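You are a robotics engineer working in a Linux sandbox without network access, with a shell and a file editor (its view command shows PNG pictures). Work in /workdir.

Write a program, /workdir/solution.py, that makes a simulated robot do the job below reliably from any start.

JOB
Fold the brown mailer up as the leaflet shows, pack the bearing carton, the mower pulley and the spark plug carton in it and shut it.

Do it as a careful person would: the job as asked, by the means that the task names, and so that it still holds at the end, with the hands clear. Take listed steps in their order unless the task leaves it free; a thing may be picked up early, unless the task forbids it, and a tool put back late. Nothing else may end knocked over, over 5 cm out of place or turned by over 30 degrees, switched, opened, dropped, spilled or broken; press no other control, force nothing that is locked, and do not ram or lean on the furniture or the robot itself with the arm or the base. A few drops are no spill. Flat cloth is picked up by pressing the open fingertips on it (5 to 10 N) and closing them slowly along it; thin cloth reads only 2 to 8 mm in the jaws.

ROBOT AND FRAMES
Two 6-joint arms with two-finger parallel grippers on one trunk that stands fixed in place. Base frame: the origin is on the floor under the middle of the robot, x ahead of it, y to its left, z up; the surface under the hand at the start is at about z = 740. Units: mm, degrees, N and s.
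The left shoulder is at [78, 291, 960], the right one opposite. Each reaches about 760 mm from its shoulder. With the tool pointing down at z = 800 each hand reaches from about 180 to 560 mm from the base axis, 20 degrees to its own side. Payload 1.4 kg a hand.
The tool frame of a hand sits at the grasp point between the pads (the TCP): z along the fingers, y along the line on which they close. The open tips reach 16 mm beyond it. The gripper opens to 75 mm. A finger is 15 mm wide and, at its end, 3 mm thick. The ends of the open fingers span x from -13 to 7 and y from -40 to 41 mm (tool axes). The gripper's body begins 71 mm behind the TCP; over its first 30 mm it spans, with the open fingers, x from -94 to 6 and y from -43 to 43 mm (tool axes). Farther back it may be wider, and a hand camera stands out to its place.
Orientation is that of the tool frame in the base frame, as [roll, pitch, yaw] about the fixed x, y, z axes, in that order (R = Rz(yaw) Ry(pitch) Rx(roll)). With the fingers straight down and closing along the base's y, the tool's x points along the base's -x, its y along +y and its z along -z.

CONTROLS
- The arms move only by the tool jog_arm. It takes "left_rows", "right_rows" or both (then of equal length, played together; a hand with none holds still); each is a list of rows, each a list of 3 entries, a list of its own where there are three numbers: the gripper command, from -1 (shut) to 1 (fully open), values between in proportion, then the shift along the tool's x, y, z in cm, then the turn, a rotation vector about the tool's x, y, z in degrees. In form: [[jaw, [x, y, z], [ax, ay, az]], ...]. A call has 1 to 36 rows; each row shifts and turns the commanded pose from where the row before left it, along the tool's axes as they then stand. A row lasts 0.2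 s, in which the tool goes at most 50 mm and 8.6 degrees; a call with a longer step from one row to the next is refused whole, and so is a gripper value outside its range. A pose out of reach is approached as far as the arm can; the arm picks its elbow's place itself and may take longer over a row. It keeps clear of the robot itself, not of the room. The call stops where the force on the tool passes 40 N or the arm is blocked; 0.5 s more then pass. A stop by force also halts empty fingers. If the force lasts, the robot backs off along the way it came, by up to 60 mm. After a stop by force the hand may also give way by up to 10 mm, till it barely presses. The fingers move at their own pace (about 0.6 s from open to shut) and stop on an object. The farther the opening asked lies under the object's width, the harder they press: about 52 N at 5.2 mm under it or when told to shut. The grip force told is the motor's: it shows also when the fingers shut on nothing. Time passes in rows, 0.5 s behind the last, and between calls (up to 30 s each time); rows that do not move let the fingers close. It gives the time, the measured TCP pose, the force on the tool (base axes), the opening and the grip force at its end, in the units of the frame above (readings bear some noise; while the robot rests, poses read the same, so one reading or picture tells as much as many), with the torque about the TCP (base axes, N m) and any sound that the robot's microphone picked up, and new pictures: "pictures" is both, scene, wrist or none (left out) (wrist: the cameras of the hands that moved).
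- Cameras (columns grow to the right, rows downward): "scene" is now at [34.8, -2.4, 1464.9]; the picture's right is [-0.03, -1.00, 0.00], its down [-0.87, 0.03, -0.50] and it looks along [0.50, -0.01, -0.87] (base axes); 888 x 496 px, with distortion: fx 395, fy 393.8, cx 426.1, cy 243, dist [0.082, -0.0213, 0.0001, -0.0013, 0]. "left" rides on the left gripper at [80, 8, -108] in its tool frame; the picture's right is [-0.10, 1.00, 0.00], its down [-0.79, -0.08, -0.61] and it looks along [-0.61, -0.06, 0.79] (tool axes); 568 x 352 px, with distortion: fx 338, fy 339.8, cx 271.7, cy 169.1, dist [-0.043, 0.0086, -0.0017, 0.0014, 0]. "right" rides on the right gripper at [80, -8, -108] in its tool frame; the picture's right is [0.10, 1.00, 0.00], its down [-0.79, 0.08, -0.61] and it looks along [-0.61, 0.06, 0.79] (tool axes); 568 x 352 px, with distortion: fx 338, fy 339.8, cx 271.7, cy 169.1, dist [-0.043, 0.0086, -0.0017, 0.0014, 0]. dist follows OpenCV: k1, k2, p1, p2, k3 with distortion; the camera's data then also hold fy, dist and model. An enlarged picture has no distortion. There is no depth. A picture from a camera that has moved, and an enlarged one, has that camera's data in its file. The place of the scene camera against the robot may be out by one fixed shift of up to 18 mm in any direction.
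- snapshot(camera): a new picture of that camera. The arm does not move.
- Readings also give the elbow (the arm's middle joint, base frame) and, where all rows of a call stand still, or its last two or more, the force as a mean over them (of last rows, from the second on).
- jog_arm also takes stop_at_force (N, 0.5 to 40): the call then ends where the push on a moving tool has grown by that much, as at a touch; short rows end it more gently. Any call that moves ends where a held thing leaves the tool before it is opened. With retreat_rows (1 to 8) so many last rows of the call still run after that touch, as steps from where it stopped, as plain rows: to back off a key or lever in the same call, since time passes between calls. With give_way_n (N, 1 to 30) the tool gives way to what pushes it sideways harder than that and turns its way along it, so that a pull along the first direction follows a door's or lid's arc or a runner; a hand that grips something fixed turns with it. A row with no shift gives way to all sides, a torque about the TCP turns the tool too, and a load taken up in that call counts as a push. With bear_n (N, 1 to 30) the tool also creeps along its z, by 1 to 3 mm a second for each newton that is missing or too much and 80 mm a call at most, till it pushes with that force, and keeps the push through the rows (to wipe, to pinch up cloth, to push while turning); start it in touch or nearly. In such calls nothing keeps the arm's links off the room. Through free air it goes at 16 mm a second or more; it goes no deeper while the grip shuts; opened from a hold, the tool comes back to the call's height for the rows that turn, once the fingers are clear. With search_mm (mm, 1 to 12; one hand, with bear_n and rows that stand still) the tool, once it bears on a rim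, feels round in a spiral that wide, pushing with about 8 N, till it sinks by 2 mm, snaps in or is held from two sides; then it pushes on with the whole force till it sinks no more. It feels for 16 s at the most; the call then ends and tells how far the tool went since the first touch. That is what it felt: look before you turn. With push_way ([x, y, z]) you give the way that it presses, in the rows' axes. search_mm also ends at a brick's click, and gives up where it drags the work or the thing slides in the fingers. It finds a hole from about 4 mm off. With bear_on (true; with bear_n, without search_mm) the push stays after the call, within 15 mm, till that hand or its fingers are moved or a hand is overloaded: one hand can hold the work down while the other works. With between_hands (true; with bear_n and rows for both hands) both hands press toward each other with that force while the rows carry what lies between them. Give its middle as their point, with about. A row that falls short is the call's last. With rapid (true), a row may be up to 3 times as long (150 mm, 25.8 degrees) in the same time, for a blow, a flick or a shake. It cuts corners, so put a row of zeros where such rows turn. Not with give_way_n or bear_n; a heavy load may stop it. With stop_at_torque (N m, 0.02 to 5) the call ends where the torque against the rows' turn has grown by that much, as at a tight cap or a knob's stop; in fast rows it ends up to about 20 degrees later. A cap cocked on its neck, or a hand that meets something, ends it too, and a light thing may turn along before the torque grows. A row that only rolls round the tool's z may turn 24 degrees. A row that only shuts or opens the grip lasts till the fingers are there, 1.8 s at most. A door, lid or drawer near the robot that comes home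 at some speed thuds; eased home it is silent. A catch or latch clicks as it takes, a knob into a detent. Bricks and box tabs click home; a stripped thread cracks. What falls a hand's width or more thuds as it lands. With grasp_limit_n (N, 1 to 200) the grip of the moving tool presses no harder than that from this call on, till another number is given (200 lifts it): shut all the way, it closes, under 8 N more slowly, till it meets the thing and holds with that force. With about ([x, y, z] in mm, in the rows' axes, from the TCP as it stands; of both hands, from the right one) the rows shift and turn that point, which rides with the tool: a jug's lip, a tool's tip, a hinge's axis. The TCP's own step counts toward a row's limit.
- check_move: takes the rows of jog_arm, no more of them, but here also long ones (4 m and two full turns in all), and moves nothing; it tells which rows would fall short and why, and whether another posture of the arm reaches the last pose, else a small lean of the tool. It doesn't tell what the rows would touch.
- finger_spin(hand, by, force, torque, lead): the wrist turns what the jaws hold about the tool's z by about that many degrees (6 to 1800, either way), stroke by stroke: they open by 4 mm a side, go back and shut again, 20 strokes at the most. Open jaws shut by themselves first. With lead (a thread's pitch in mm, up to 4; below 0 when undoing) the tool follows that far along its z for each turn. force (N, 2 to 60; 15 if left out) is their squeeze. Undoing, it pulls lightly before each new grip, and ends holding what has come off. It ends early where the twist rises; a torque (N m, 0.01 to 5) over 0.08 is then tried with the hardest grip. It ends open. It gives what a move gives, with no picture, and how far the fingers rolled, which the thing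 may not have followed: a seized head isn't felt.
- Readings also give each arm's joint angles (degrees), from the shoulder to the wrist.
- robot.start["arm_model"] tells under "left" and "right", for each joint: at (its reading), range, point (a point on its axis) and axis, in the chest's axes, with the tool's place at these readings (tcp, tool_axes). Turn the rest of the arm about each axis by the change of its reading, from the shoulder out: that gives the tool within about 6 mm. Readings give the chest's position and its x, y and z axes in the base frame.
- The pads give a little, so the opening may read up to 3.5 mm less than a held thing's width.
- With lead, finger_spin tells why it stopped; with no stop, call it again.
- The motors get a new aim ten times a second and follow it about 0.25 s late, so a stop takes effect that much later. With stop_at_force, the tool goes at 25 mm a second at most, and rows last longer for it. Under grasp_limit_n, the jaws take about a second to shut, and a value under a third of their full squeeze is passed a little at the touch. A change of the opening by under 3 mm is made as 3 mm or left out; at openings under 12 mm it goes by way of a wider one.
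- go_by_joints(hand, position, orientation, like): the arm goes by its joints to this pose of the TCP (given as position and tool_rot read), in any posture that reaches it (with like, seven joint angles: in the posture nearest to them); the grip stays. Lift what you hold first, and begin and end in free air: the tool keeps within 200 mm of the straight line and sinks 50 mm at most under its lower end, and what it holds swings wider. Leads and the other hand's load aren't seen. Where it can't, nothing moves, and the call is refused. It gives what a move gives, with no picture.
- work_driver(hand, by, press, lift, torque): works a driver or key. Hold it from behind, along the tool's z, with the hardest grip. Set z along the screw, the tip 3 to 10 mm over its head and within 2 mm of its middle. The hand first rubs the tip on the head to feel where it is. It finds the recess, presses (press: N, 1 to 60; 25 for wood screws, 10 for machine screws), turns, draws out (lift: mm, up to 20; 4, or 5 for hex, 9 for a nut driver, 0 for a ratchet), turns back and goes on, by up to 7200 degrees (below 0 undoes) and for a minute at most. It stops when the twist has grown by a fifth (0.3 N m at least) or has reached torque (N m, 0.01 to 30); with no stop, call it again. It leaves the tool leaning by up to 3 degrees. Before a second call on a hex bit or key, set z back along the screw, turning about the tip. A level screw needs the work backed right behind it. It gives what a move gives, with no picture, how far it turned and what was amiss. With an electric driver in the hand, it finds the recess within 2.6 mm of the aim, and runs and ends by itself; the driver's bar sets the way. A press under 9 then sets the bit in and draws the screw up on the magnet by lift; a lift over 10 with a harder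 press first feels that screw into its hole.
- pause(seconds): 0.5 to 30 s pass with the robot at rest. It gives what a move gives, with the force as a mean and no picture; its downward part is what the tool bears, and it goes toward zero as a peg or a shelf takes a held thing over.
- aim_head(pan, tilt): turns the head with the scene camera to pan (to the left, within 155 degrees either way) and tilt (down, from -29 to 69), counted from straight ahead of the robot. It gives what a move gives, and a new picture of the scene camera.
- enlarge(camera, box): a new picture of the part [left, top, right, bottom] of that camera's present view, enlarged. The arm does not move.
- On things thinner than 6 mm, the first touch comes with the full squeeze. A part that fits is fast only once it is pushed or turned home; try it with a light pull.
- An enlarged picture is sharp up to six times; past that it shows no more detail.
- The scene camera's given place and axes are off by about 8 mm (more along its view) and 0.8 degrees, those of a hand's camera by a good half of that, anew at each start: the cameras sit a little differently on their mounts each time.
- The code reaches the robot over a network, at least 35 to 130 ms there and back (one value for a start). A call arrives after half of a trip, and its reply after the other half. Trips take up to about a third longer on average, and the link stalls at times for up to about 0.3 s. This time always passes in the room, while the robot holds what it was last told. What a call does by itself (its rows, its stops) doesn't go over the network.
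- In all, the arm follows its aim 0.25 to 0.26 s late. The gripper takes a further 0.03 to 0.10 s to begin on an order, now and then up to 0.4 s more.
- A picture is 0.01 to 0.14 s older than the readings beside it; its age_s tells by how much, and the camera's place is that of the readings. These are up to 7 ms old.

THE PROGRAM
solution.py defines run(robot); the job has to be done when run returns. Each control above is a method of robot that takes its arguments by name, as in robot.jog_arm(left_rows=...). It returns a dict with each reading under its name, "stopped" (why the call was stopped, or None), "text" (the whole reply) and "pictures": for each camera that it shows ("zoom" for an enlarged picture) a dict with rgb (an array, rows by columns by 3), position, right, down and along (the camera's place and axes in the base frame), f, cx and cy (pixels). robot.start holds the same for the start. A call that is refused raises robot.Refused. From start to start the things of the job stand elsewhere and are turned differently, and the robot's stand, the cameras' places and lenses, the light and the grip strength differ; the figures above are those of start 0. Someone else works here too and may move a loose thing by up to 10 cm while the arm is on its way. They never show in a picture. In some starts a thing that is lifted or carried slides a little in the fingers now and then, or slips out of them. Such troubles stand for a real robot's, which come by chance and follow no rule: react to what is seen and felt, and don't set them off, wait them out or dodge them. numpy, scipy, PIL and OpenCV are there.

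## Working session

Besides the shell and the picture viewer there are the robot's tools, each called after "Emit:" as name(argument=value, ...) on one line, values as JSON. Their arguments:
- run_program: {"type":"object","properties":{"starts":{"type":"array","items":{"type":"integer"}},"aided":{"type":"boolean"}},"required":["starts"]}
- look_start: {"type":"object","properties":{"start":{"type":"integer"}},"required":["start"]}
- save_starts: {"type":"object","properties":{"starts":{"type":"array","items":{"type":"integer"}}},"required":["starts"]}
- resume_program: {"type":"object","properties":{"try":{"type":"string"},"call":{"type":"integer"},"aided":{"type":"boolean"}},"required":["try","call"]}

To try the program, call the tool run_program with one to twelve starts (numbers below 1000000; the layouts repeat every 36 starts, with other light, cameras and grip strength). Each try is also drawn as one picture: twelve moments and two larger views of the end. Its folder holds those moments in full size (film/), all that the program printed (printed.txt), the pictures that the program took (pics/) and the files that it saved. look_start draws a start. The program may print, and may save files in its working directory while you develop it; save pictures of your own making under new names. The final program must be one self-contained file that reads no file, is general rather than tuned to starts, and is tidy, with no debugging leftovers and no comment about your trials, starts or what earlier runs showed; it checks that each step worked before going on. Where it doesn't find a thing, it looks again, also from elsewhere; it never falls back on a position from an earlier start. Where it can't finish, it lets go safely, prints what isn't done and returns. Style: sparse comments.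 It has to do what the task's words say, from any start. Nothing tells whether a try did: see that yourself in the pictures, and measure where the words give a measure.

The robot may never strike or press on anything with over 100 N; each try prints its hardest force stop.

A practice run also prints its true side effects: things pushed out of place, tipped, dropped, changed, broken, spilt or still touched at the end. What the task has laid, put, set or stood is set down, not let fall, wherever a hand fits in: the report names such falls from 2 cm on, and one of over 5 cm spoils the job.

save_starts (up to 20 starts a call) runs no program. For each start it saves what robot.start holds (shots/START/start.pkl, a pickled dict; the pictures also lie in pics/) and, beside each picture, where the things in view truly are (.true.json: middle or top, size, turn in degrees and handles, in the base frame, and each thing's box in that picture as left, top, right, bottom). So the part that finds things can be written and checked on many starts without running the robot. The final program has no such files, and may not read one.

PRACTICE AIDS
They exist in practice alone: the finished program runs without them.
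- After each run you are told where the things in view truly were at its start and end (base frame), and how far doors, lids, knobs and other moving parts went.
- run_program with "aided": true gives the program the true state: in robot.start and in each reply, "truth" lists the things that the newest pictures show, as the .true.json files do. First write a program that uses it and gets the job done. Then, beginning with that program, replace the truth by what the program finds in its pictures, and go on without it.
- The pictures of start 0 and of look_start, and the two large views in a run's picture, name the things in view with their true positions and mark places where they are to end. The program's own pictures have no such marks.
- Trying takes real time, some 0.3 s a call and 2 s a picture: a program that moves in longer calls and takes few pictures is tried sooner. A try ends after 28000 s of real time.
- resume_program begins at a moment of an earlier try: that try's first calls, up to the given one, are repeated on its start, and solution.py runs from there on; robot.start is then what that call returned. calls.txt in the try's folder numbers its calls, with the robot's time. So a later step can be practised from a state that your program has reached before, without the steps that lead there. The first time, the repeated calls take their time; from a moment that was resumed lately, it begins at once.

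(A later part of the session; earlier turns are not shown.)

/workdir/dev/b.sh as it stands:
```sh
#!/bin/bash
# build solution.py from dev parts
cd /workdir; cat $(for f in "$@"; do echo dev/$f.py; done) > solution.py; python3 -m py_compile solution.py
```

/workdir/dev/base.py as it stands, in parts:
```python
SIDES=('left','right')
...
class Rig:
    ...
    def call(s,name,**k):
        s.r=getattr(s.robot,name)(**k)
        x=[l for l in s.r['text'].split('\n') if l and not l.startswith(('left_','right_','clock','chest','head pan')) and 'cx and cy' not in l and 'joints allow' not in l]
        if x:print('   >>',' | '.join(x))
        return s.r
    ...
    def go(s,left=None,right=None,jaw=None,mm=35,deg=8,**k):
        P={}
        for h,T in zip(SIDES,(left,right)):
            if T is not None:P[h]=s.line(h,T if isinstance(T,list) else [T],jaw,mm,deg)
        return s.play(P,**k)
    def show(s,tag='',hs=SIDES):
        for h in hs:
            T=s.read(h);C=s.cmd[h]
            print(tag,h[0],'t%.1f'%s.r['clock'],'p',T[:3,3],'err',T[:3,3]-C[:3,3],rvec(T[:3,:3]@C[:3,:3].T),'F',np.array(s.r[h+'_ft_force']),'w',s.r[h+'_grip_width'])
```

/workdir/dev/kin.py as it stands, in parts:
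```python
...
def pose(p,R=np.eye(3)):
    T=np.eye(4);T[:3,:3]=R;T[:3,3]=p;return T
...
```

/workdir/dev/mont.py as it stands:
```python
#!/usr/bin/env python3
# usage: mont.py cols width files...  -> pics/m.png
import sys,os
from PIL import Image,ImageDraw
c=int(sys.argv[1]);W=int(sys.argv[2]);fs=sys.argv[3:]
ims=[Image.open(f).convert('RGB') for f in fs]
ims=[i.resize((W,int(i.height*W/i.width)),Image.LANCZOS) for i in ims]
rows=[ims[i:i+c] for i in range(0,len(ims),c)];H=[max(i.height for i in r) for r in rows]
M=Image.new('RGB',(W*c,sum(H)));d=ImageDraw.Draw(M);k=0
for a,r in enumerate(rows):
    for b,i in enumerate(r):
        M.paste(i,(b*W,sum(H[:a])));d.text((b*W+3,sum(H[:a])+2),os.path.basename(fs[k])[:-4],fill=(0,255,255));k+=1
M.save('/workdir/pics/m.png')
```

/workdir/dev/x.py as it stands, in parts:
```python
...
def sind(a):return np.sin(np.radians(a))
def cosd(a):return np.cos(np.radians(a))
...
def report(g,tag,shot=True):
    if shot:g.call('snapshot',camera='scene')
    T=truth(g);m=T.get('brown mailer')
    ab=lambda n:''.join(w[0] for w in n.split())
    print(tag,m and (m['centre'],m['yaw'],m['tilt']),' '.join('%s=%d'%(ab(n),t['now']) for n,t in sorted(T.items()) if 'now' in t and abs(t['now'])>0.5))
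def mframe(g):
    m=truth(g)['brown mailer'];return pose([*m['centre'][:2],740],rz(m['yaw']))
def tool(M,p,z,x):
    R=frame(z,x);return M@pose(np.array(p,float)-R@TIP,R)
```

Emit:
run_program(starts=[0], aided=true)

```text
start 0: the program ran to its end; ended at 64 s after 35 calls; force stops 0; side effects: spares box is still touched; picture: runs/007_start0/film.png
truly, at the start (base frame, mm): brown mailer middle [388.0, -12.0, 741.0], turned -94.0 degrees; bearing carton middle [376.0, 309.0, 748.0], turned 115.0 degrees; brown mailer inside top [392.0, -12.0, 743.0], turned -94.0 degrees; mower pulley middle [463.0, -324.0, 748.0], turned 122.0 degrees; spark plug carton middle [600.0, 239.0, 749.0], turned 174.0 degrees; brown mailer right front ear middle [280.0, -140.0, 741.0], turned to -0.0 degrees (shut 90.0, open 0.0); brown mailer right outer wall middle [378.0, -154.0, 741.0], turned to 0.0 degrees (shut 90.0, open 0.0); brown mailer right wall top middle [375.0, -190.0, 741.0], turned to 0.0 degrees (shut 90.0, open 0.0); brown mailer left front ear middle [298.0, 129.0, 741.0], turned to -0.0 degrees (shut 90.0, open 0.0); brown mailer right inner wall middle [373.0, -227.0, 741.0], turned to 0.0 degrees (shut 90.0, open 0.0); brown mailer front wall middle [288.0, -5.0, 741.0], turned to 0.0 degrees (shut 90.0, open 0.0); brown mailer left outer wall middle [397.0, 130.0, 741.0], turned to 0.0 degrees (shut 90.0, open 0.0); brown mailer left wall top middle [400.0, 166.0, 741.0], turned to 0.0 degrees (shut 90.0, open 0.0); brown mailer left inner wall middle [403.0, 203.0, 741.0], turned to 0.0 degrees (shut 90.0, open 0.0); brown mailer right back ear middle [477.0, -154.0, 741.0], turned to 0.0 degrees (shut 90.0, open 0.0); brown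 mailer back wall middle [487.0, -19.0, 741.0], turned to -0.0 degrees (shut 90.0, open 0.0)
truly, at the end (base frame, mm): brown mailer middle [394.0, -16.0, 741.0], turned -91.0 degrees; bearing carton middle [376.0, 309.0, 748.0], turned 115.0 degrees; brown mailer inside top [398.0, -16.0, 743.0], turned -91.0 degrees; mower pulley middle [463.0, -324.0, 748.0], turned 122.0 degrees; spark plug carton middle [600.0, 239.0, 749.0], turned 174.0 degrees; brown mailer left outer wall middle [397.0, 126.0, 742.0], turned to 0.0 degrees (shut 90.0, open 0.0); brown mailer left back ear middle [496.0, 117.0, 742.0], turned to 0.0 degrees (shut 90.0, open 0.0); brown mailer right front ear middle [293.0, -149.0, 742.0], turned to 0.0 degrees (shut 90.0, open 0.0); brown mailer front wall middle [295.0, -14.0, 742.0], turned to 0.0 degrees (shut 90.0, open 0.0); brown mailer left wall top middle [398.0, 163.0, 742.0], turned to -0.0 degrees (shut 90.0, open 0.0); brown mailer back wall middle [494.0, -18.0, 741.0], turned to 0.0 degrees (shut 90.0, open 0.0); brown mailer left inner wall middle [398.0, 199.0, 742.0], turned to -0.0 degrees (shut 90.0, open 0.0); brown mailer left front ear middle [298.0, 121.0, 742.0], turned to 0.4 degrees (shut 90.0, open 0.0); brown mailer left lid wing middle [596.0, 103.0, 742.0], turned to 0.0 degrees (shut 90.0, open 0.0); brown mailer right outer wall middle [392.0, -158.0, 742.0], turned to 0.0 degrees (shut 90.0, open 0.0); brown mailer lid middle [593.0, -20.0, 741.0], turned to -0.0 degrees (shut 90.0, open 0.0)
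truly, parts that move: brown mailer right front ear turns from 90 (shut) to 0 (open) degrees: -0 at the start, -0 to -0 on the way, 0 at the end; brown mailer right outer wall turns from 90 (shut) to 0 (open) degrees: 0 at the start, 0 to 0 on the way, 0 at the end; brown mailer right wall top turns from 90 (shut) to 0 (open) degrees: 0 at the start, 0 to 0 on the way, -0 at the end; brown mailer left front ear turns from 90 (shut) to 0 (open) degrees: -0 at the start, -0 to 0.4 on the way, 0.4 at the end; brown mailer right inner wall turns from 90 (shut) to 0 (open) degrees: 0 at the start, 0 to 0 on the way, -0 at the end; brown mailer front wall turns from 90 (shut) to 0 (open) degrees: 0 at the start, -0.3 to 1.3 on the way, 0 at the end; brown mailer left outer wall turns from 90 (shut) to 0 (open) degrees: 0 at the start, 0 to 0 on the way, 0 at the end; brown mailer left wall top turns from 90 (shut) to 0 (open) degrees: 0 at the start, 0 to 0 on the way, -0 at the end
   >> right hand out of reach, approached as far as the arm can: row 12 (row 12: the arm would meet the robot's body; short by 13.0 mm and 7.0 degrees)
STOP None
above l t3.0 p [426.9  77.1 828.4] err [0. 0. 0.] [0. 0. 0.] F [-3.6  1.1 -0.5] w 0.0
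above r t3.0 p [235.3 -85.2 827.4] err [0. 0. 0.] [0. 0. 0.] F [ 0.5 -0.6  0.2] w 0.0
L10 l t3.9 p [439.2  67.7 766.3] err [ 0.4 -1.9  1. ] [-0.2 -0.2  0.3] F [-2.9  1.8  1.8] w 0.0
L5 l t4.7 p [439.2  68.3 762.1] err [ 0.4 -1.3  1.8] [-0.1  0.   0.4] F [-1.4  1.1  0.4] w 0.0
L0 l t5.4 p [438.9  67.8 761.3] err [ 0.1 -1.8  6. ] [0.  0.1 0.3] F [-6.7  3.   2.6] w 0.0
L-5 l t6.2 p [438.5  67.2 761.2] err [-0.3 -2.4 10.9] [0.  0.2 0.2] F [-3.   2.1  6.5] w 0.0
L-10 l t6.9 p [438.9  67.9 761. ] err [ 0.1 -1.7 15.7] [0.  0.2 0.3] F [-4.1  2.3  7.4] w 0.0
R r t8.1 p [228.9 -82.3 751.3] err [ 0.3 -0.1  0.8] [-0.  -0.1  0. ] F [-0.7 -0.6  2.5] w 0.0
R-140 r t8.9 p [237.6 -84.8 750. ] err [-0.9 -1.9 -0.5] [-0.2 -0.3  0.1] F [ 1.1  2.8 -1.3] w 0.0
R-134 r t9.7 p [242.7 -85.7 750.7] err [-1.8 -2.4  0.2] [-0.1 -0.3 -0. ] F [-1.2 -0.9  0.8] w 0.0
R-128 r t10.4 p [245.  -87.7 749.6] err [-5.5 -3.9 -0.9] [-0.3  0.6  0.1] F [-2.5 -1.   1. ] w 0.0
   >> taken
edge ([389.0, -13.0, 741.0], -93.0, 0) 
fold r t12.8 p [269.9 -88.2 788.1] err [-1.  -3.  -3.4] [-0.5 -0.3 -0.1] F [-1.  -0.7 -1.7] w 0.0
   >> taken
at 45 ([392.0, -15.0, 741.0], -92.0, 0) fw=1
   >> taken
released ([392.0, -15.0, 742.0], -92.0, 0) 
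   >> taken
5 s later ([392.0, -15.0, 741.0], -92.0, 0) 
fold r t24.4 p [311.2 -89.  809. ] err [-0.6 -1.   0.5] [-0.  -0.7 -0.1] F [-2.1 -2.6  0.3] w 0.0
   >> taken
at 90 ([393.0, -15.0, 741.0], -91.0, 0) 
   >> taken
released ([393.0, -15.0, 742.0], -91.0, 0) 
   >> taken
5 s later ([393.0, -15.0, 742.0], -91.0, 0) 
fold r t38.2 p [338.7 -92.9 800.3] err [-2.1 -2.8 -0.5] [-0.3 -0.2 -0.1] F [-3.8 -3.4  1.1] w 0.0
   >> taken
at 120 ([394.0, -16.0, 741.0], -91.0, 0) 
   >> taken
released ([394.0, -16.0, 742.0], -91.0, 0) 
   >> taken
5 s later ([394.0, -16.0, 742.0], -91.0, 0) 
fold r t53.9 p [359.8 -94.2 779.3] err [-2.2 -2.6 -0.2] [-0.4 -0.3 -0.1] F [-1.1 -0.1  2.6] w 0.0
   >> taken
at 150 ([394.0, -16.0, 741.0], -91.0, 0) 
   >> taken
released ([394.0, -16.0, 741.0], -91.0, 0) 
   >> taken
5 s later ([394.0, -16.0, 741.0], -91.0, 0)
```

```bash
cd /workdir
sed -i "s/and 'joints allow' not in l\]/and 'joints allow' not in l and l!='taken']/" dev/base.py
cat > dev/e2.py <<'E'
def run(robot):
    g=Rig(robot);M=mframe(g)
    L=lambda p:tool(M,p,[sind(35),-.15,-cosd(35)],[0,-1,0]if 0 else [-1,0,0])
    R=lambda p,t=12:tool(M,p,[-.4,sind(t),-cosd(t)],[1,0,0])
    g.go(L([-10,35,40]),R([30,-130,60]),jaw=-1);g.show('above')
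    for w in (0,-20,-35):
        g.go(left=L([-10,35,w]));g.show('L%d'%w,['left'])
    g.go(right=[R([30,-148,20]),R([30,-148,-5])],pictures='both');g.show('R',['right'])
    for v in (-134,-126,-120):
        g.go(right=R([30,v,-5]));g.show('R%d'%v,['right'])
    report(g,'edge')
    for tgt in (20,45,90,120,145):
        g.go(right=[R([30,-66.5-54*cosd(a),54*sind(a)-5]) for a in range(5,tgt+1,5)])
        g.show('fold',['right']);report(g,'at %d'%tgt)
        if tgt==20:
            g.go(right=[R([30,-66.5-54*cosd(a),54*sind(a)-5]) for a in range(tgt,-1,-10)]);continue
        g.go(right=[R([30,-66.5-54*cosd(a),54*sind(a)-5]) for a in range(tgt,-1,-10)]+[R([30,-140,-5])])
        report(g,'released')
        g.call('pause',seconds=5);report(g,'5 s later')
E
dev/b.sh kin base x e2
```

```text
(no output)
```

Emit:
run_program(starts=[0], aided=true)

```text
start 0: the program ran to its end; ended at 64 s after 36 calls; force stops 0; side effects: spares box is still touched; spares box front is still touched; picture: runs/008_start0/film.png
truly, at the start (base frame, mm): brown mailer middle [388.0, -12.0, 741.0], turned -94.0 degrees; bearing carton middle [376.0, 309.0, 748.0], turned 115.0 degrees; brown mailer inside top [392.0, -12.0, 743.0], turned -94.0 degrees; mower pulley middle [463.0, -324.0, 748.0], turned 122.0 degrees; spark plug carton middle [600.0, 239.0, 749.0], turned 174.0 degrees; brown mailer right front ear middle [280.0, -140.0, 741.0], turned to -0.0 degrees (shut 90.0, open 0.0); brown mailer right outer wall middle [378.0, -154.0, 741.0], turned to 0.0 degrees (shut 90.0, open 0.0); brown mailer right wall top middle [375.0, -190.0, 741.0], turned to 0.0 degrees (shut 90.0, open 0.0); brown mailer left front ear middle [298.0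, 129.0, 741.0], turned to -0.0 degrees (shut 90.0, open 0.0); brown mailer right inner wall middle [373.0, -227.0, 741.0], turned to 0.0 degrees (shut 90.0, open 0.0); brown mailer front wall middle [288.0, -5.0, 741.0], turned to 0.0 degrees (shut 90.0, open 0.0); brown mailer left outer wall middle [397.0, 130.0, 741.0], turned to 0.0 degrees (shut 90.0, open 0.0); brown mailer left wall top middle [400.0, 166.0, 741.0], turned to 0.0 degrees (shut 90.0, open 0.0); brown mailer left inner wall middle [403.0, 203.0, 741.0], turned to 0.0 degrees (shut 90.0, open 0.0); brown mailer right back ear middle [477.0, -154.0, 741.0], turned to 0.0 degrees (shut 90.0, open 0.0); brown mailer back wall middle [487.0, -19.0, 741.0], turned to -0.0 degrees (shut 90.0, open 0.0)
truly, at the end (base frame, mm): brown mailer middle [392.0, -17.0, 741.0], turned -93.0 degrees; bearing carton middle [376.0, 309.0, 748.0], turned 115.0 degrees; brown mailer inside top [396.0, -17.0, 743.0], turned -93.0 degrees; mower pulley middle [463.0, -324.0, 748.0], turned 122.0 degrees; spark plug carton middle [600.0, 239.0, 749.0], turned 174.0 degrees; brown mailer front wall middle [292.0, -12.0, 741.0], turned to -0.0 degrees (shut 90.0, open 0.0); brown mailer back wall middle [492.0, -22.0, 741.0], turned to 0.0 degrees (shut 90.0, open 0.0); brown mailer right front ear middle [286.0, -146.0, 742.0], turned to 0.0 degrees (shut 90.0, open 0.0); brown mailer left outer wall middle [399.0, 125.0, 741.0], turned to 0.0 degrees (shut 90.0, open 0.0); brown mailer left back ear middle [497.0, 113.0, 742.0], turned to 0.0 degrees (shut 90.0, open 0.0); brown mailer left wall top middle [401.0, 162.0, 742.0], turned to -0.0 degrees (shut 90.0, open 0.0); brown mailer lid middle [590.0, -27.0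, 741.0], turned to -0.0 degrees (shut 90.0, open 0.0); brown mailer right outer wall middle [384.0, -159.0, 741.0], turned to 0.0 degrees (shut 90.0, open 0.0); brown mailer right back ear middle [483.0, -157.0, 742.0], turned to 0.0 degrees (shut 90.0, open 0.0); brown mailer left front ear middle [300.0, 123.0, 742.0], turned to 0.1 degrees (shut 90.0, open 0.0); brown mailer left lid wing middle [598.0, 95.0, 742.0], turned to 0.0 degrees (shut 90.0, open 0.0)
truly, parts that move: brown mailer right front ear turns from 90 (shut) to 0 (open) degrees: -0 at the start, -0 to -0 on the way, 0 at the end; brown mailer right outer wall turns from 90 (shut) to 0 (open) degrees: 0 at the start, 0 to 0 on the way, 0 at the end; brown mailer right wall top turns from 90 (shut) to 0 (open) degrees: 0 at the start, 0 to 0 on the way, 0 at the end; brown mailer left front ear turns from 90 (shut) to 0 (open) degrees: -0 at the start, -0 to 0.1 on the way, 0.1 at the end; brown mailer right inner wall turns from 90 (shut) to 0 (open) degrees: 0 at the start, 0 to 0 on the way, -0 at the end; brown mailer front wall turns from 90 (shut) to 0 (open) degrees: 0 at the start, 0 to 1.3 on the way, -0 at the end; brown mailer left outer wall turns from 90 (shut) to 0 (open) degrees: 0 at the start, 0 to 0 on the way, 0 at the end; brown mailer left wall top turns from 90 (shut) to 0 (open) degrees: 0 at the start, 0 to 0 on the way, -0 at the end
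above l t3.4 p [427.9   3.1 796.6] err [1.2 0.3 2.5] [-0.1 -0.5  0.3] F [ 5.7 -2.6 -1.7] w 0.0
above r t3.4 p [254.1 -37.  817.1] err [ 1.4 -0.3  1.8] [ 0.  -0.4 -0.3] F [-1.4 -4.3  1.5] w 0.0
L0 l t4.3 p [428.7   3.2 761.6] err [2.  0.4 7.5] [-0.1 -0.4  0.3] F [-4.2  2.2  3.6] w 0.0
L-20 l t5.1 p [428.3   2.4 760.2] err [ 1.6 -0.4 26.1] [-0.3 -0.2  0.6] F [-2.8  3.9 10.2] w 0.0
L-35 l t5.8 p [429.1   1.9 759.3] err [ 2.4 -0.9 40.2] [-1.   0.7  1.3] F [-5.1  5.3 14.9] w 0.0
R r t7.0 p [235.2 -34.  752.4] err [0.5 1.5 2.1] [ 0.4 -0.1  0.2] F [1.3 0.9 2.8] w 0.0
R-134 r t7.7 p [247.2 -37.4 750.1] err [-1.5 -1.  -0.2] [ 0.1 -0.2 -0. ] F [-3.3 -2.   0.9] w 0.0
R-126 r t8.5 p [248.4 -38.  749.8] err [-8.3 -1.  -0.5] [0.1 1.1 0.5] F [-5.1 -4.7  4.5] w 0.0
R-120 r t9.2 p [249.1 -38.4 749.4] err [-13.6  -1.   -0.9] [0.1 2.4 0.8] F [-4.4 -1.1  2.8] w 0.0
edge ([388.0, -13.0, 741.0], -94.0, 0) 
fold r t10.6 p [253.1 -42.8 761.9] err [-12.3  -5.2  -6.8] [-0.7  2.7  0.7] F [-2.6  0.  -0.8] w 0.0
at 20 ([391.0, -15.0, 741.0], -93.0, 0) fw=1
fold r t14.2 p [273.9 -38.4 784.7] err [-4.1  0.1 -3.7] [0.4 0.8 0.4] F [-2.5 -2.9 -0.9] w 0.0
at 45 ([392.0, -16.0, 741.0], -93.0, 0) fw=1
released ([392.0, -16.0, 741.0], -93.0, 0) 
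5 s later ([392.0, -17.0, 741.0], -93.0, 0) 
fold r t25.8 p [316.  -41.6 804.6] err [-0.  -0.5  0.3] [ 0.1 -0.5 -0.1] F [ 0.6  1.7 -0.4] w 0.0
at 90 ([392.0, -17.0, 741.0], -93.0, 0) 
released ([392.0, -17.0, 741.0], -93.0, 0) 
5 s later ([392.0, -17.0, 741.0], -93.0, 0) 
fold r t39.6 p [342.5 -44.4 796.5] err [-0.5 -1.4 -0.5] [-0.1 -0.3 -0.2] F [-1.9 -0.2 -0.6] w 0.0
at 120 ([392.0, -17.0, 741.0], -93.0, 0) 
released ([392.0, -17.0, 741.0], -93.0, 0) 
5 s later ([392.0, -17.0, 741.0], -93.0, 0) 
fold r t55.0 p [359.1 -46.3 780.4] err [-1.1 -2.1 -0.8] [-0.3 -0.1 -0.2] F [-0.9 -0.8  0.7] w 0.0
at 145 ([392.0, -17.0, 741.0], -93.0, 0) 
released ([392.0, -17.0, 741.0], -93.0, 0) 
5 s later ([392.0, -17.0, 741.0], -93.0, 0)
```

```bash
cd /workdir; ls runs/008_start0/pics/*.png | xargs -n1 basename | tr '\n' ' '; python3 - <<'E'
from PIL import Image
import glob
fs=sorted(glob.glob('runs/008_start0/pics/*scene.png'))[2:5]
for i,f in enumerate(fs): Image.open(f).crop((300,170,580,370)).save(f'pics/c{i}.png')
E
dev/mont.py 3 600 pics/c0.png pics/c1.png pics/c2.png $(ls runs/008_start0/pics/*right.png | tail -1)
```

```text
000_left.png 000_right.png 000_scene.png 006_right.png 006_scene.png 010_scene.png 012_scene.png 015_scene.png 017_scene.png 020_scene.png 022_scene.png 024_scene.png 027_scene.png 030_scene.png 032_scene.png 035_scene.png 038_scene.png 040_scene.png 043_scene.png 
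```

View /workdir/pics/m.png

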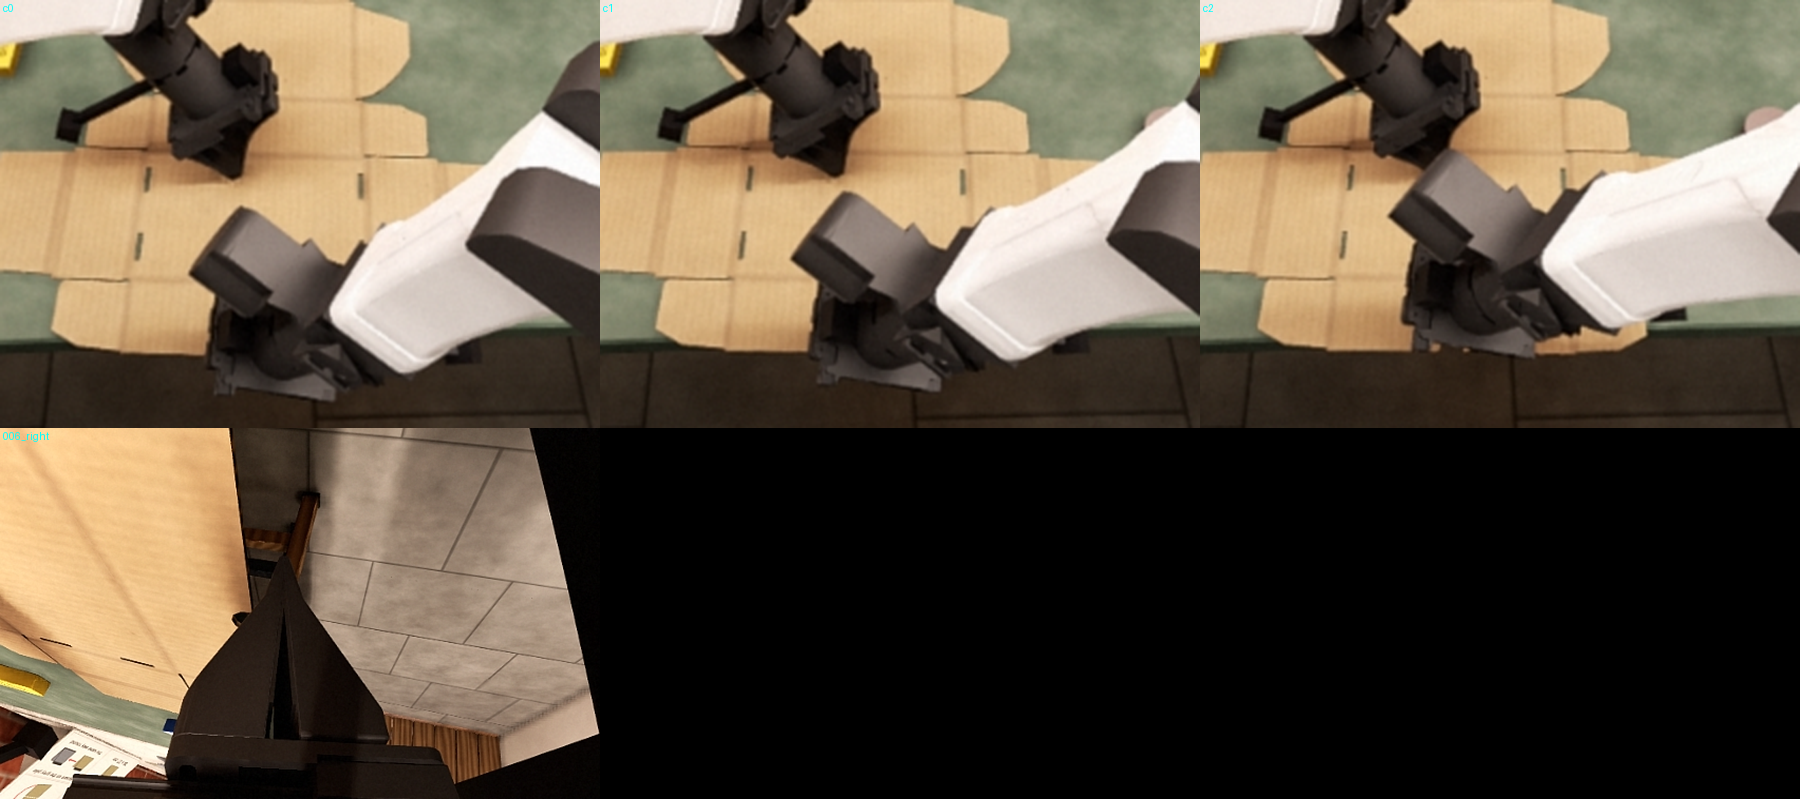

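```bash
cd /workdir
cat > dev/e2.py <<'E'
def run(robot):
    g=Rig(robot);M=mframe(g)
    L=lambda p:tool(M,p,[sind(25),0,-cosd(25)],[0,-1,0])
    R=lambda p,t=40:tool(M,p,[-sind(t),0,-cosd(t)],[0,-1,0])
    g.go(L([-20,0,40]),R([265,0,60]),jaw=-1)
    g.go(left=L([-20,0,0]))
    g.go(left=[g.cmd['left']]*8,bear_n=20,bear_on=True,push_way=(g.cmd['left'][:3,:3].T@[0,0,-1]).tolist());g.show('hold',['left'])
    g.go(right=R([265,0,-6]));g.show('R',['right'])
    for u in (245,235,225):
        g.go(right=R([u,0,-6]));g.show('R%d'%u,['right'])
    report(g,'edge')
    for w in (4,14,24,34):
        g.go(right=R([225,0,w]));g.show('up%d'%w,['right']);report(g,'')
    g.go(right=R([200,0,50]));g.show('',['right']);report(g,'')
    g.go(right=R([160,0,50]));g.show('',['right']);report(g,'')
    g.go(right=R([125,0,50]));g.show('',['right']);report(g,'')
    g.go(right=R([260,0,50]));g.show('',SIDES);report(g,'released')
    g.call('pause',seconds=10);report(g,'later')
E
dev/b.sh kin base x e2
```

```text
(no output)
```

Emit:
run_program(starts=[0], aided=true)

```text
start 0: the program ran to its end; ended at 26 s after 26 calls; force stops 0; side effects: spares box is still touched; picture: runs/009_start0/film.png
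truly, at the start (base frame, mm): brown mailer middle [388.0, -12.0, 741.0], turned -94.0 degrees; bearing carton middle [376.0, 309.0, 748.0], turned 115.0 degrees; brown mailer inside top [392.0, -12.0, 743.0], turned -94.0 degrees; mower pulley middle [463.0, -324.0, 748.0], turned 122.0 degrees; spark plug carton middle [600.0, 239.0, 749.0], turned 174.0 degrees; brown mailer right front ear middle [280.0, -140.0, 741.0], turned to -0.0 degrees (shut 90.0, open 0.0); brown mailer right outer wall middle [378.0, -154.0, 741.0], turned to 0.0 degrees (shut 90.0, open 0.0); brown mailer right wall top middle [375.0, -190.0, 741.0], turned to 0.0 degrees (shut 90.0, open 0.0); brown mailer left front ear middle [298.0, 129.0, 741.0], turned to -0.0 degrees (shut 90.0, open 0.0); brown mailer right inner wall middle [373.0, -227.0, 741.0], turned to 0.0 degrees (shut 90.0, open 0.0); brown mailer front wall middle [288.0, -5.0, 741.0], turned to 0.0 degrees (shut 90.0, open 0.0); brown mailer left outer wall middle [397.0, 130.0, 741.0], turned to 0.0 degrees (shut 90.0, open 0.0); brown mailer left wall top middle [400.0, 166.0, 741.0], turned to 0.0 degrees (shut 90.0, open 0.0); brown mailer left inner wall middle [403.0, 203.0, 741.0], turned to 0.0 degrees (shut 90.0, open 0.0); brown mailer right back ear middle [477.0, -154.0, 741.0], turned to 0.0 degrees (shut 90.0, open 0.0); brown mailer back wall middle [487.0, -19.0, 741.0], turned to -0.0 degrees (shut 90.0, open 0.0)
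truly, at the end (base frame, mm): brown mailer middle [391.0, -20.0, 741.0], turned -94.0 degrees; bearing carton middle [376.0, 309.0, 748.0], turned 115.0 degrees; brown mailer inside top [395.0, -20.0, 743.0], turned -94.0 degrees; mower pulley middle [463.0, -324.0, 748.0], turned 122.0 degrees; spark plug carton middle [600.0, 239.0, 749.0], turned 174.0 degrees; brown mailer right inner wall middle [376.0, -234.0, 742.0], turned to 0.0 degrees (shut 90.0, open 0.0); brown mailer back wall middle [490.0, -27.0, 741.0], turned to 0.0 degrees (shut 90.0, open 0.0); brown mailer right wall top middle [378.0, -198.0, 741.0], turned to -0.0 degrees (shut 90.0, open 0.0); brown mailer left outer wall middle [400.0, 122.0, 742.0], turned to 0.0 degrees (shut 90.0, open 0.0); brown mailer front wall middle [291.0, -13.0, 742.0], turned to 0.0 degrees (shut 90.0, open 0.0); brown mailer right outer wall middle [381.0, -161.0, 741.0], turned to 0.0 degrees (shut 90.0, open 0.0); brown mailer left back ear middle [498.0, 108.0, 742.0], turned to 0.0 degrees (shut 90.0, open 0.0); brown mailer left wall top middle [403.0, 159.0, 742.0], turned to -0.0 degrees (shut 90.0, open 0.0); brown mailer left front ear middle [301.0, 122.0, 742.0], turned to 0.0 degrees (shut 90.0, open 0.0); brown mailer right back ear middle [480.0, -161.0, 742.0], turned to 0.0 degrees (shut 90.0, open 0.0); brown mailer right front ear middle [283.0, -147.0, 742.0], turned to 0.0 degrees (shut 90.0, open 0.0)
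truly, parts that move: brown mailer right front ear turns from 90 (shut) to 0 (open) degrees: -0 at the start, -0 to -0 on the way, 0 at the end; brown mailer right outer wall turns from 90 (shut) to 0 (open) degrees: 0 at the start, 0 to 0 on the way, 0 at the end; brown mailer right wall top turns from 90 (shut) to 0 (open) degrees: 0 at the start, 0 to 0 on the way, -0 at the end; brown mailer left front ear turns from 90 (shut) to 0 (open) degrees: -0 at the start, -0 to -0 on the way, 0 at the end; brown mailer right inner wall turns from 90 (shut) to 0 (open) degrees: 0 at the start, 0 to 0 on the way, 0 at the end; brown mailer front wall turns from 90 (shut) to 0 (open) degrees: 0 at the start, 0 to 0 on the way, 0 at the end; brown mailer left outer wall turns from 90 (shut) to 0 (open) degrees: 0 at the start, 0 to 0 on the way, 0 at the end; brown mailer left wall top turns from 90 (shut) to 0 (open) degrees: 0 at the start, 0 to 0 on the way, -0 at the end
hold l t5.3 p [396.3  12.4 757. ] err [ 4.4 -2.2  2.5] [-2.8  1.2  0.4] F [-6.6  7.8 16.3] w 0.0
R r t6.3 p [ 372.2 -288.1  751.2] err [ 1.4 -1.3  4.9] [-0.1  0.  -0.1] F [-2.2 -0.8  4.4] w 0.0
R245 r t7.1 p [ 376.9 -276.7  751.4] err [ 4.7 -9.9  5.1] [-0.7 -0.4 -1. ] F [ 1.4 -7.3  6.4] w 0.0
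R235 r t7.8 p [ 377.4 -274.7  751.4] err [  4.5 -17.9   5.1] [-1.5 -0.6 -1.2] F [ -0.4 -11.2   6.9] w 0.0
R225 r t8.6 p [ 377.5 -273.6  751.4] err [  3.9 -26.7   5.1] [-3.1 -0.4 -1.5] F [ -1.5 -14.2  10.8] w 0.0
edge ([390.0, -18.0, 741.0], -94.0, 0) 
up4 r t9.4 p [ 376.6 -273.3  752.9] err [  3.  -26.4  -3.4] [-4.4 -0.5 -0.9] F [  1.2 -10.3   2.5] w 0.0
 ([390.0, -18.0, 741.0], -94.0, 0) 
up14 r t10.2 p [ 372.4 -250.7  761.3] err [-1.2 -3.8 -5. ] [-1.4 -0.   0.7] F [ 1.7 -1.  -2. ] w 0.0
 ([390.0, -18.0, 741.0], -94.0, 0) 
up24 r t11.0 p [ 372.7 -249.6  772.1] err [-0.9 -2.7 -4.2] [-1.1  0.2  0.4] F [ 1.2 -1.2 -0.4] w 0.0
 ([390.0, -19.0, 741.0], -94.0, 0) 
up34 r t11.8 p [ 371.5 -249.8  782.4] err [-2.1 -2.9 -3.9] [-1.1  0.3  0.4] F [ 1.3 -0.5 -1.7] w 0.0
 ([390.0, -19.0, 741.0], -94.0, 0) 
 r t12.6 p [ 375.5 -224.   801.7] err [ 0.2 -2.1 -0.6] [-0.3  0.2  0.1] F [ 0.5 -1.1 -1.9] w 0.0
 ([390.0, -19.0, 741.0], -94.0, 0) 
 r t13.6 p [ 377.9 -183.6  800.2] err [-0.2 -1.6 -2.1] [-0.1  0.4  0. ] F [ 2.2 -0.3 -1. ] w 0.0
 ([390.0, -19.0, 741.0], -94.0, 0) 
 r t14.4 p [ 379.1 -147.   801.4] err [-1.5  0.1 -0.9] [0.3 0.6 0.1] F [ 0.6 -0.4 -0.6] w 0.0
 ([390.0, -19.0, 741.0], -94.0, 0) 
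 l t15.8 p [398.6   8.8 756.1] err [ 6.7 -5.8  1.6] [-4.9  1.9  0.5] F [-2.3  9.1 19.9] w 0.0
 r t15.8 p [ 371.5 -281.7  802.8] err [0.4 0.1 0.5] [ 0.1 -0.2 -0.2] F [-5.3  2.9  0.6] w 0.0
released ([391.0, -20.0, 741.0], -94.0, 0) 
later ([391.0, -20.0, 741.0], -94.0, 0)
```

```bash
cd /workdir
cat > dev/e2.py <<'E'
def run(robot):
    g=Rig(robot);M=mframe(g)
    L=lambda p:tool(M,p,[sind(10),0,-cosd(10)],[0,-1,0])
    g.go(L([-20,0,40]),tool(M,[265,0,80],[0,0,-1],[0,-1,0]),jaw=-1)
    g.go(left=L([-20,0,0]))
    g.go(left=[g.cmd['left']]*8,bear_n=20,bear_on=True,push_way=(g.cmd['left'][:3,:3].T@[0,0,-1]).tolist())
    for nm,t,x,jaw in (('pad',10,[0,-1,0],1),('pad',30,[0,-1,0],1),('pad',50,[0,-1,0],1),('flat',12,[0,-1,0],-1),('edge',0,[-1,-.2,0],-1),('edge',20,[-1,-.2,0],-1)):
        report(g,'== %s %d'%(nm,t));M=mframe(g)
        off=pose([0,37.5 if jaw>0 else 0,0]) @ pose([0 if nm!='edge' else -5,0,0])
        R=lambda p:tool(M,p,[-sind(t),0,-cosd(t)],x)@off
        g.go(right=[R([265,0,40]),R([262,0,-5])],jaw=jaw);g.show('down',['right'])
        g.go(right=R([230,0,-5]),mm=10);g.show('push',['right'])
        g.call('enlarge',camera='right',box=[120,60,420,230])
        for w in (8,18,30):
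            g.go(right=R([230,0,w]),mm=4,pictures='wrist');g.show('up%d'%w,['right']);report(g,'',False)
        g.go(right=[R([270,0,30])])
E
dev/b.sh kin base x e2
```

```text
(no output)
```

Emit:
run_program(starts=[0], aided=true)

```text
start 0: the program ran to its end; ended at 53 s after 51 calls; force stops 0; side effects: spares box is still touched; picture: runs/010_start0/film.png
truly, at the start (base frame, mm): brown mailer middle [388.0, -12.0, 741.0], turned -94.0 degrees; bearing carton middle [376.0, 309.0, 748.0], turned 115.0 degrees; brown mailer inside top [392.0, -12.0, 743.0], turned -94.0 degrees; mower pulley middle [463.0, -324.0, 748.0], turned 122.0 degrees; spark plug carton middle [600.0, 239.0, 749.0], turned 174.0 degrees; brown mailer right front ear middle [280.0, -140.0, 741.0], turned to -0.0 degrees (shut 90.0, open 0.0); brown mailer right outer wall middle [378.0, -154.0, 741.0], turned to 0.0 degrees (shut 90.0, open 0.0); brown mailer right wall top middle [375.0, -190.0, 741.0], turned to 0.0 degrees (shut 90.0, open 0.0); brown mailer left front ear middle [298.0, 129.0, 741.0], turned to -0.0 degrees (shut 90.0, open 0.0); brown mailer right inner wall middle [373.0, -227.0, 741.0], turned to 0.0 degrees (shut 90.0, open 0.0); brown mailer front wall middle [288.0, -5.0, 741.0], turned to 0.0 degrees (shut 90.0, open 0.0); brown mailer left outer wall middle [397.0, 130.0, 741.0], turned to 0.0 degrees (shut 90.0, open 0.0); brown mailer left wall top middle [400.0, 166.0, 741.0], turned to 0.0 degrees (shut 90.0, open 0.0); brown mailer left inner wall middle [403.0, 203.0, 741.0], turned to 0.0 degrees (shut 90.0, open 0.0); brown mailer right back ear middle [477.0, -154.0, 741.0], turned to 0.0 degrees (shut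 90.0, open 0.0); brown mailer back wall middle [487.0, -19.0, 741.0], turned to -0.0 degrees (shut 90.0, open 0.0)
truly, at the end (base frame, mm): brown mailer middle [388.0, -12.0, 741.0], turned -94.0 degrees; bearing carton middle [376.0, 309.0, 748.0], turned 115.0 degrees; brown mailer inside top [392.0, -12.0, 743.0], turned -94.0 degrees; mower pulley middle [463.0, -324.0, 748.0], turned 122.0 degrees; spark plug carton middle [600.0, 239.0, 749.0], turned 174.0 degrees; brown mailer right inner wall middle [373.0, -227.0, 742.0], turned to 0.0 degrees (shut 90.0, open 0.0); brown mailer back wall middle [488.0, -19.0, 742.0], turned to 0.0 degrees (shut 90.0, open 0.0); brown mailer right wall top middle [375.0, -191.0, 742.0], turned to -0.0 degrees (shut 90.0, open 0.0); brown mailer front wall middle [288.0, -5.0, 742.0], turned to 0.0 degrees (shut 90.0, open 0.0); brown mailer left outer wall middle [398.0, 129.0, 742.0], turned to 0.0 degrees (shut 90.0, open 0.0); brown mailer left back ear middle [496.0, 115.0, 742.0], turned to 0.0 degrees (shut 90.0, open 0.0); brown mailer right outer wall middle [378.0, -154.0, 742.0], turned to 0.0 degrees (shut 90.0, open 0.0); brown mailer left wall top middle [400.0, 166.0, 742.0], turned to -0.0 degrees (shut 90.0, open 0.0); brown mailer left front ear middle [299.0, 129.0, 742.0], turned to 0.0 degrees (shut 90.0, open 0.0); brown mailer right back ear middle [477.0, -154.0, 742.0], turned to 0.0 degrees (shut 90.0, open 0.0); brown mailer left inner wall middle [403.0, 202.0, 742.0], turned to -0.0 degrees (shut 90.0, open 0.0)
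truly, parts that move: brown mailer right front ear turns from 90 (shut) to 0 (open) degrees: -0 at the start, -0 to -0 on the way, 0 at the end; brown mailer right outer wall turns from 90 (shut) to 0 (open) degrees: 0 at the start, 0 to 7 on the way, 0 at the end; brown mailer right wall top turns from 90 (shut) to 0 (open) degrees: 0 at the start, 0 to 4.3 on the way, -0 at the end; brown mailer left front ear turns from 90 (shut) to 0 (open) degrees: -0 at the start, -0 to -0 on the way, 0 at the end; brown mailer right inner wall turns from 90 (shut) to 0 (open) degrees: 0 at the start, 0 to 3.8 on the way, 0 at the end; brown mailer front wall turns from 90 (shut) to 0 (open) degrees: 0 at the start, 0 to 0 on the way, 0 at the end; brown mailer left outer wall turns from 90 (shut) to 0 (open) degrees: 0 at the start, 0 to 0 on the way, 0 at the end; brown mailer left wall top turns from 90 (shut) to 0 (open) degrees: 0 at the start, 0 to 0 on the way, -0 at the end
.7 p [ 378.1 -243.7  779.6] err [  3.3 -13.9  -7.4] [-2.7 -0.5 -0.7] F [ 1.6 -5.7 -0.8] w 75.0
 ([388.0, -12.0, 741.0], -94.0, 0) riw=0 rwt=0
up18 r t25.8 p [ 374. -232.  792.] err [-0.8 -2.2 -5. ] [-1.2  0.2  0.2] F [ 0.6 -0.4 -1.1] w 75.0
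 ([388.0, -12.0, 741.0], -94.0, 0) 
up30 r t27.0 p [ 373.  -231.8  803.5] err [-1.8 -2.  -5.5] [-1.2  0.5  0.1] F [ 0.2  0.1 -0.3] w 75.0
 ([388.0, -12.0, 741.0], -94.0, 0) 
== flat 12 ([388.0, -12.0, 741.0], -94.0, 0) 
down r t29.9 p [ 372.8 -277.2  754.4] err [ 1.3 -0.4  3.7] [ 0.4 -0.3 -0.2] F [-2.1 -0.8  6.2] w 0.0
push r t31.3 p [ 372.  -260.8  754.5] err [ -1.7 -15.9   3.8] [-4.   0.4 -0.1] F [ 0.4 -4.1  6.6] w 0.0
up8 r t32.7 p [ 372.  -260.8  758.3] err [ -1.7 -15.9  -5.4] [-4.   0.4 -0.1] F [ 2.3 -3.  -2.1] w 0.0
 ([388.0, -12.0, 741.0], -94.0, 0) row=1
up18 r t33.9 p [ 371.9 -260.2  767.7] err [ -1.8 -15.3  -6. ] [-3.8  0.4 -0.1] F [-0.9 -2.  -1.3] w 0.0
 ([388.0, -12.0, 741.0], -94.0, 0) riw=1 row=3 rwt=1
up30 r t35.0 p [ 371.9 -258.8  780.2] err [ -1.8 -13.9  -5.5] [-3.4  0.3 -0.1] F [-1.1 -1.9 -0.9] w 0.0
 ([388.0, -12.0, 741.0], -94.0, 0) riw=3 row=6 rwt=4
== edge 0 ([388.0, -12.0, 741.0], -94.0, 0) riw=0
down r t39.0 p [ 371.6 -280.8  755.5] err [ 1.  -0.5  4.5] [ 0.3 -0.4  0.1] F [-0.3 -0.2  3.3] w 0.0
push r t40.3 p [ 372.6 -260.1  755.7] err [ -0.2 -11.7   4.7] [-1.9  0.1 -0.1] F [-1.9 -5.   7. ] w 0.0
up8 r t41.7 p [ 371.8 -260.   760.1] err [ -1.  -11.6  -3.9] [-1.9  0.2 -0.1] F [ 1.4 -3.8 -4.1] w 0.0
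 ([388.0, -12.0, 741.0], -94.0, 0) riw=0 row=1 rwt=0
up18 r t42.9 p [ 372.  -259.4  769.2] err [ -0.8 -11.   -4.8] [-2.   0.  -0.2] F [-0.5 -2.9 -1.2] w 0.0
 ([388.0, -12.0, 741.0], -94.0, 0) riw=1 row=3 rwt=1
up30 r t44.0 p [ 371.3 -253.5  781.9] err [-1.5 -5.1 -4.1] [-1.2  0.2  0.2] F [ 0.7 -1.7 -0.5] w 0.0
 ([388.0, -12.0, 741.0], -94.0, 0) riw=0
== edge 20 ([388.0, -12.0, 741.0], -94.0, 0) riw=0
down r t46.6 p [ 372.5 -286.4  756.6] err [ 2.2 -1.1  8.9] [-0.1 -0.3 -0.3] F [-1.2 -1.1  8. ] w 0.0
push r t48.0 p [ 380.8 -268.3  756.9] err [  8.2 -14.9   9.2] [-1.6 -1.3 -1.3] F [-1.2 -6.8  8.5] w 0.0
up8 r t49.4 p [ 377.2 -260.7  758.8] err [ 4.6 -7.3 -1.9] [-1.6 -0.8 -0.3] F [ 2.7 -1.3 -0.8] w 0.0
 ([388.0, -12.0, 741.0], -94.0, 0) 
up18 r t50.5 p [ 372.  -257.2  766.7] err [-0.6 -3.8 -4. ] [-1.2  0.1 -0.1] F [ 2.1 -0.7 -3.7] w 0.0
 ([388.0, -12.0, 741.0], -94.0, 0) 
up30 r t51.7 p [ 370.6 -257.5  778.9] err [-2.  -4.1 -3.8] [-1.1  0.4 -0.2] F [-2.   0.8  0.4] w 0.0
 ([388.0, -12.0, 741.0], -94.0, 0)
```

```bash
cd /workdir; head -26 runs/010_start0/printed.txt | cut -c1-130; dev/mont.py 3 500 $(ls runs/010_start0/pics/*zoom.png)
```

```text
== pad 10 ([388.0, -12.0, 741.0], -94.0, 0) 
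down r t6.7 p [ 375.1 -241.   760.8] err [ 1.  -1.6  3.5] [-0.1 -0.3 -0. ] F [ 1.6 -1.1  6.5] w 75.0
push r t8.0 p [ 375.6 -220.7  759.1] err [ -0.7 -13.2   1.8] [-2.7 -0.1 -0. ] F [-2.2 -2.9  2.5] w 75.0
up8 r t9.4 p [ 374.8 -220.7  764. ] err [ -1.5 -13.2  -6.3] [-2.7 -0.  -0. ] F [-0.1 -2.8 -3.9] w 75.0
 ([388.0, -12.0, 741.0], -94.0, 0) row=1
up18 r t10.6 p [ 375.3 -220.3  774.6] err [ -1.  -12.8  -5.7] [-2.7 -0.   0.1] F [ 0.4 -2.3 -1.3] w 75.0
 ([388.0, -12.0, 741.0], -94.0, 0) riw=1 row=4 rwt=2
up30 r t11.7 p [ 375.  -218.4  787. ] err [ -1.3 -10.9  -5.3] [-2.6  0.1  0.2] F [ 1.4 -1.9 -4.3] w 75.0
 ([388.0, -12.0, 741.0], -94.0, 0) riw=3 row=7 rwt=4
== pad 30 ([388.0, -12.0, 741.0], -94.0, 0) 
down r t14.3 p [ 374.6 -249.9  771.6] err [ 1.2 -0.8  4. ] [-0.4 -0.4 -0. ] F [-0.3 -2.2  6. ] w 74.8
push r t15.6 p [ 378.  -230.9  771.3] err [  2.3 -13.7   3.7] [-2.9 -0.4 -0.6] F [ 1.6 -5.  -0.4] w 75.0
up8 r t17.0 p [ 377.7 -230.7  773.6] err [  2.  -13.5  -7. ] [-3.1 -0.4 -0.4] F [ 1.6 -3.7 -1.6] w 75.0
 ([388.0, -12.0, 741.0], -94.0, 0) row=0
up18 r t18.2 p [ 377.  -230.   783.3] err [  1.3 -12.8  -7.3] [-3.1 -0.6 -0.3] F [ 2.1 -3.8 -1.7] w 75.0
 ([388.0, -12.0, 741.0], -94.0, 0) riw=1 row=3 rwt=2
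up30 r t19.4 p [ 374.7 -221.1  796.9] err [-1.  -3.9 -5.7] [-1.4 -0.1  0.3] F [ 0.  -0.9 -0.8] w 75.0
 ([388.0, -12.0, 741.0], -94.0, 0) riw=0 rwt=0
== pad 50 ([388.0, -12.0, 741.0], -94.0, 0) riw=0 rwt=0
down r t21.9 p [ 373.  -262.6  778.4] err [ 0.5 -0.9  4.4] [-0.3 -0.2 -0.1] F [-0.3 -1.5  4.1] w 74.8
push r t23.3 p [ 380.3 -244.5  778.3] err [  5.5 -14.7   4.3] [-1.5 -0.7 -1.4] F [-2.1 -8.5  7.4] w 75.0
up8 r t24.7 p [ 378.1 -243.7  779.6] err [  3.3 -13.9  -7.4] [-2.7 -0.5 -0.7] F [ 1.6 -5.7 -0.8] w 75.0
 ([388.0, -12.0, 741.0], -94.0, 0) riw=0 rwt=0
up18 r t25.8 p [ 374. -232.  792.] err [-0.8 -2.2 -5. ] [-1.2  0.2  0.2] F [ 0.6 -0.4 -1.1] w 75.0
 ([388.0, -12.0, 741.0], -94.0, 0) 
up30 r t27.0 p [ 373.  -231.8  803.5] err [-1.8 -2.  -5.5] [-1.2  0.5  0.1] F [ 0.2  0.1 -0.3] w 75.0
```

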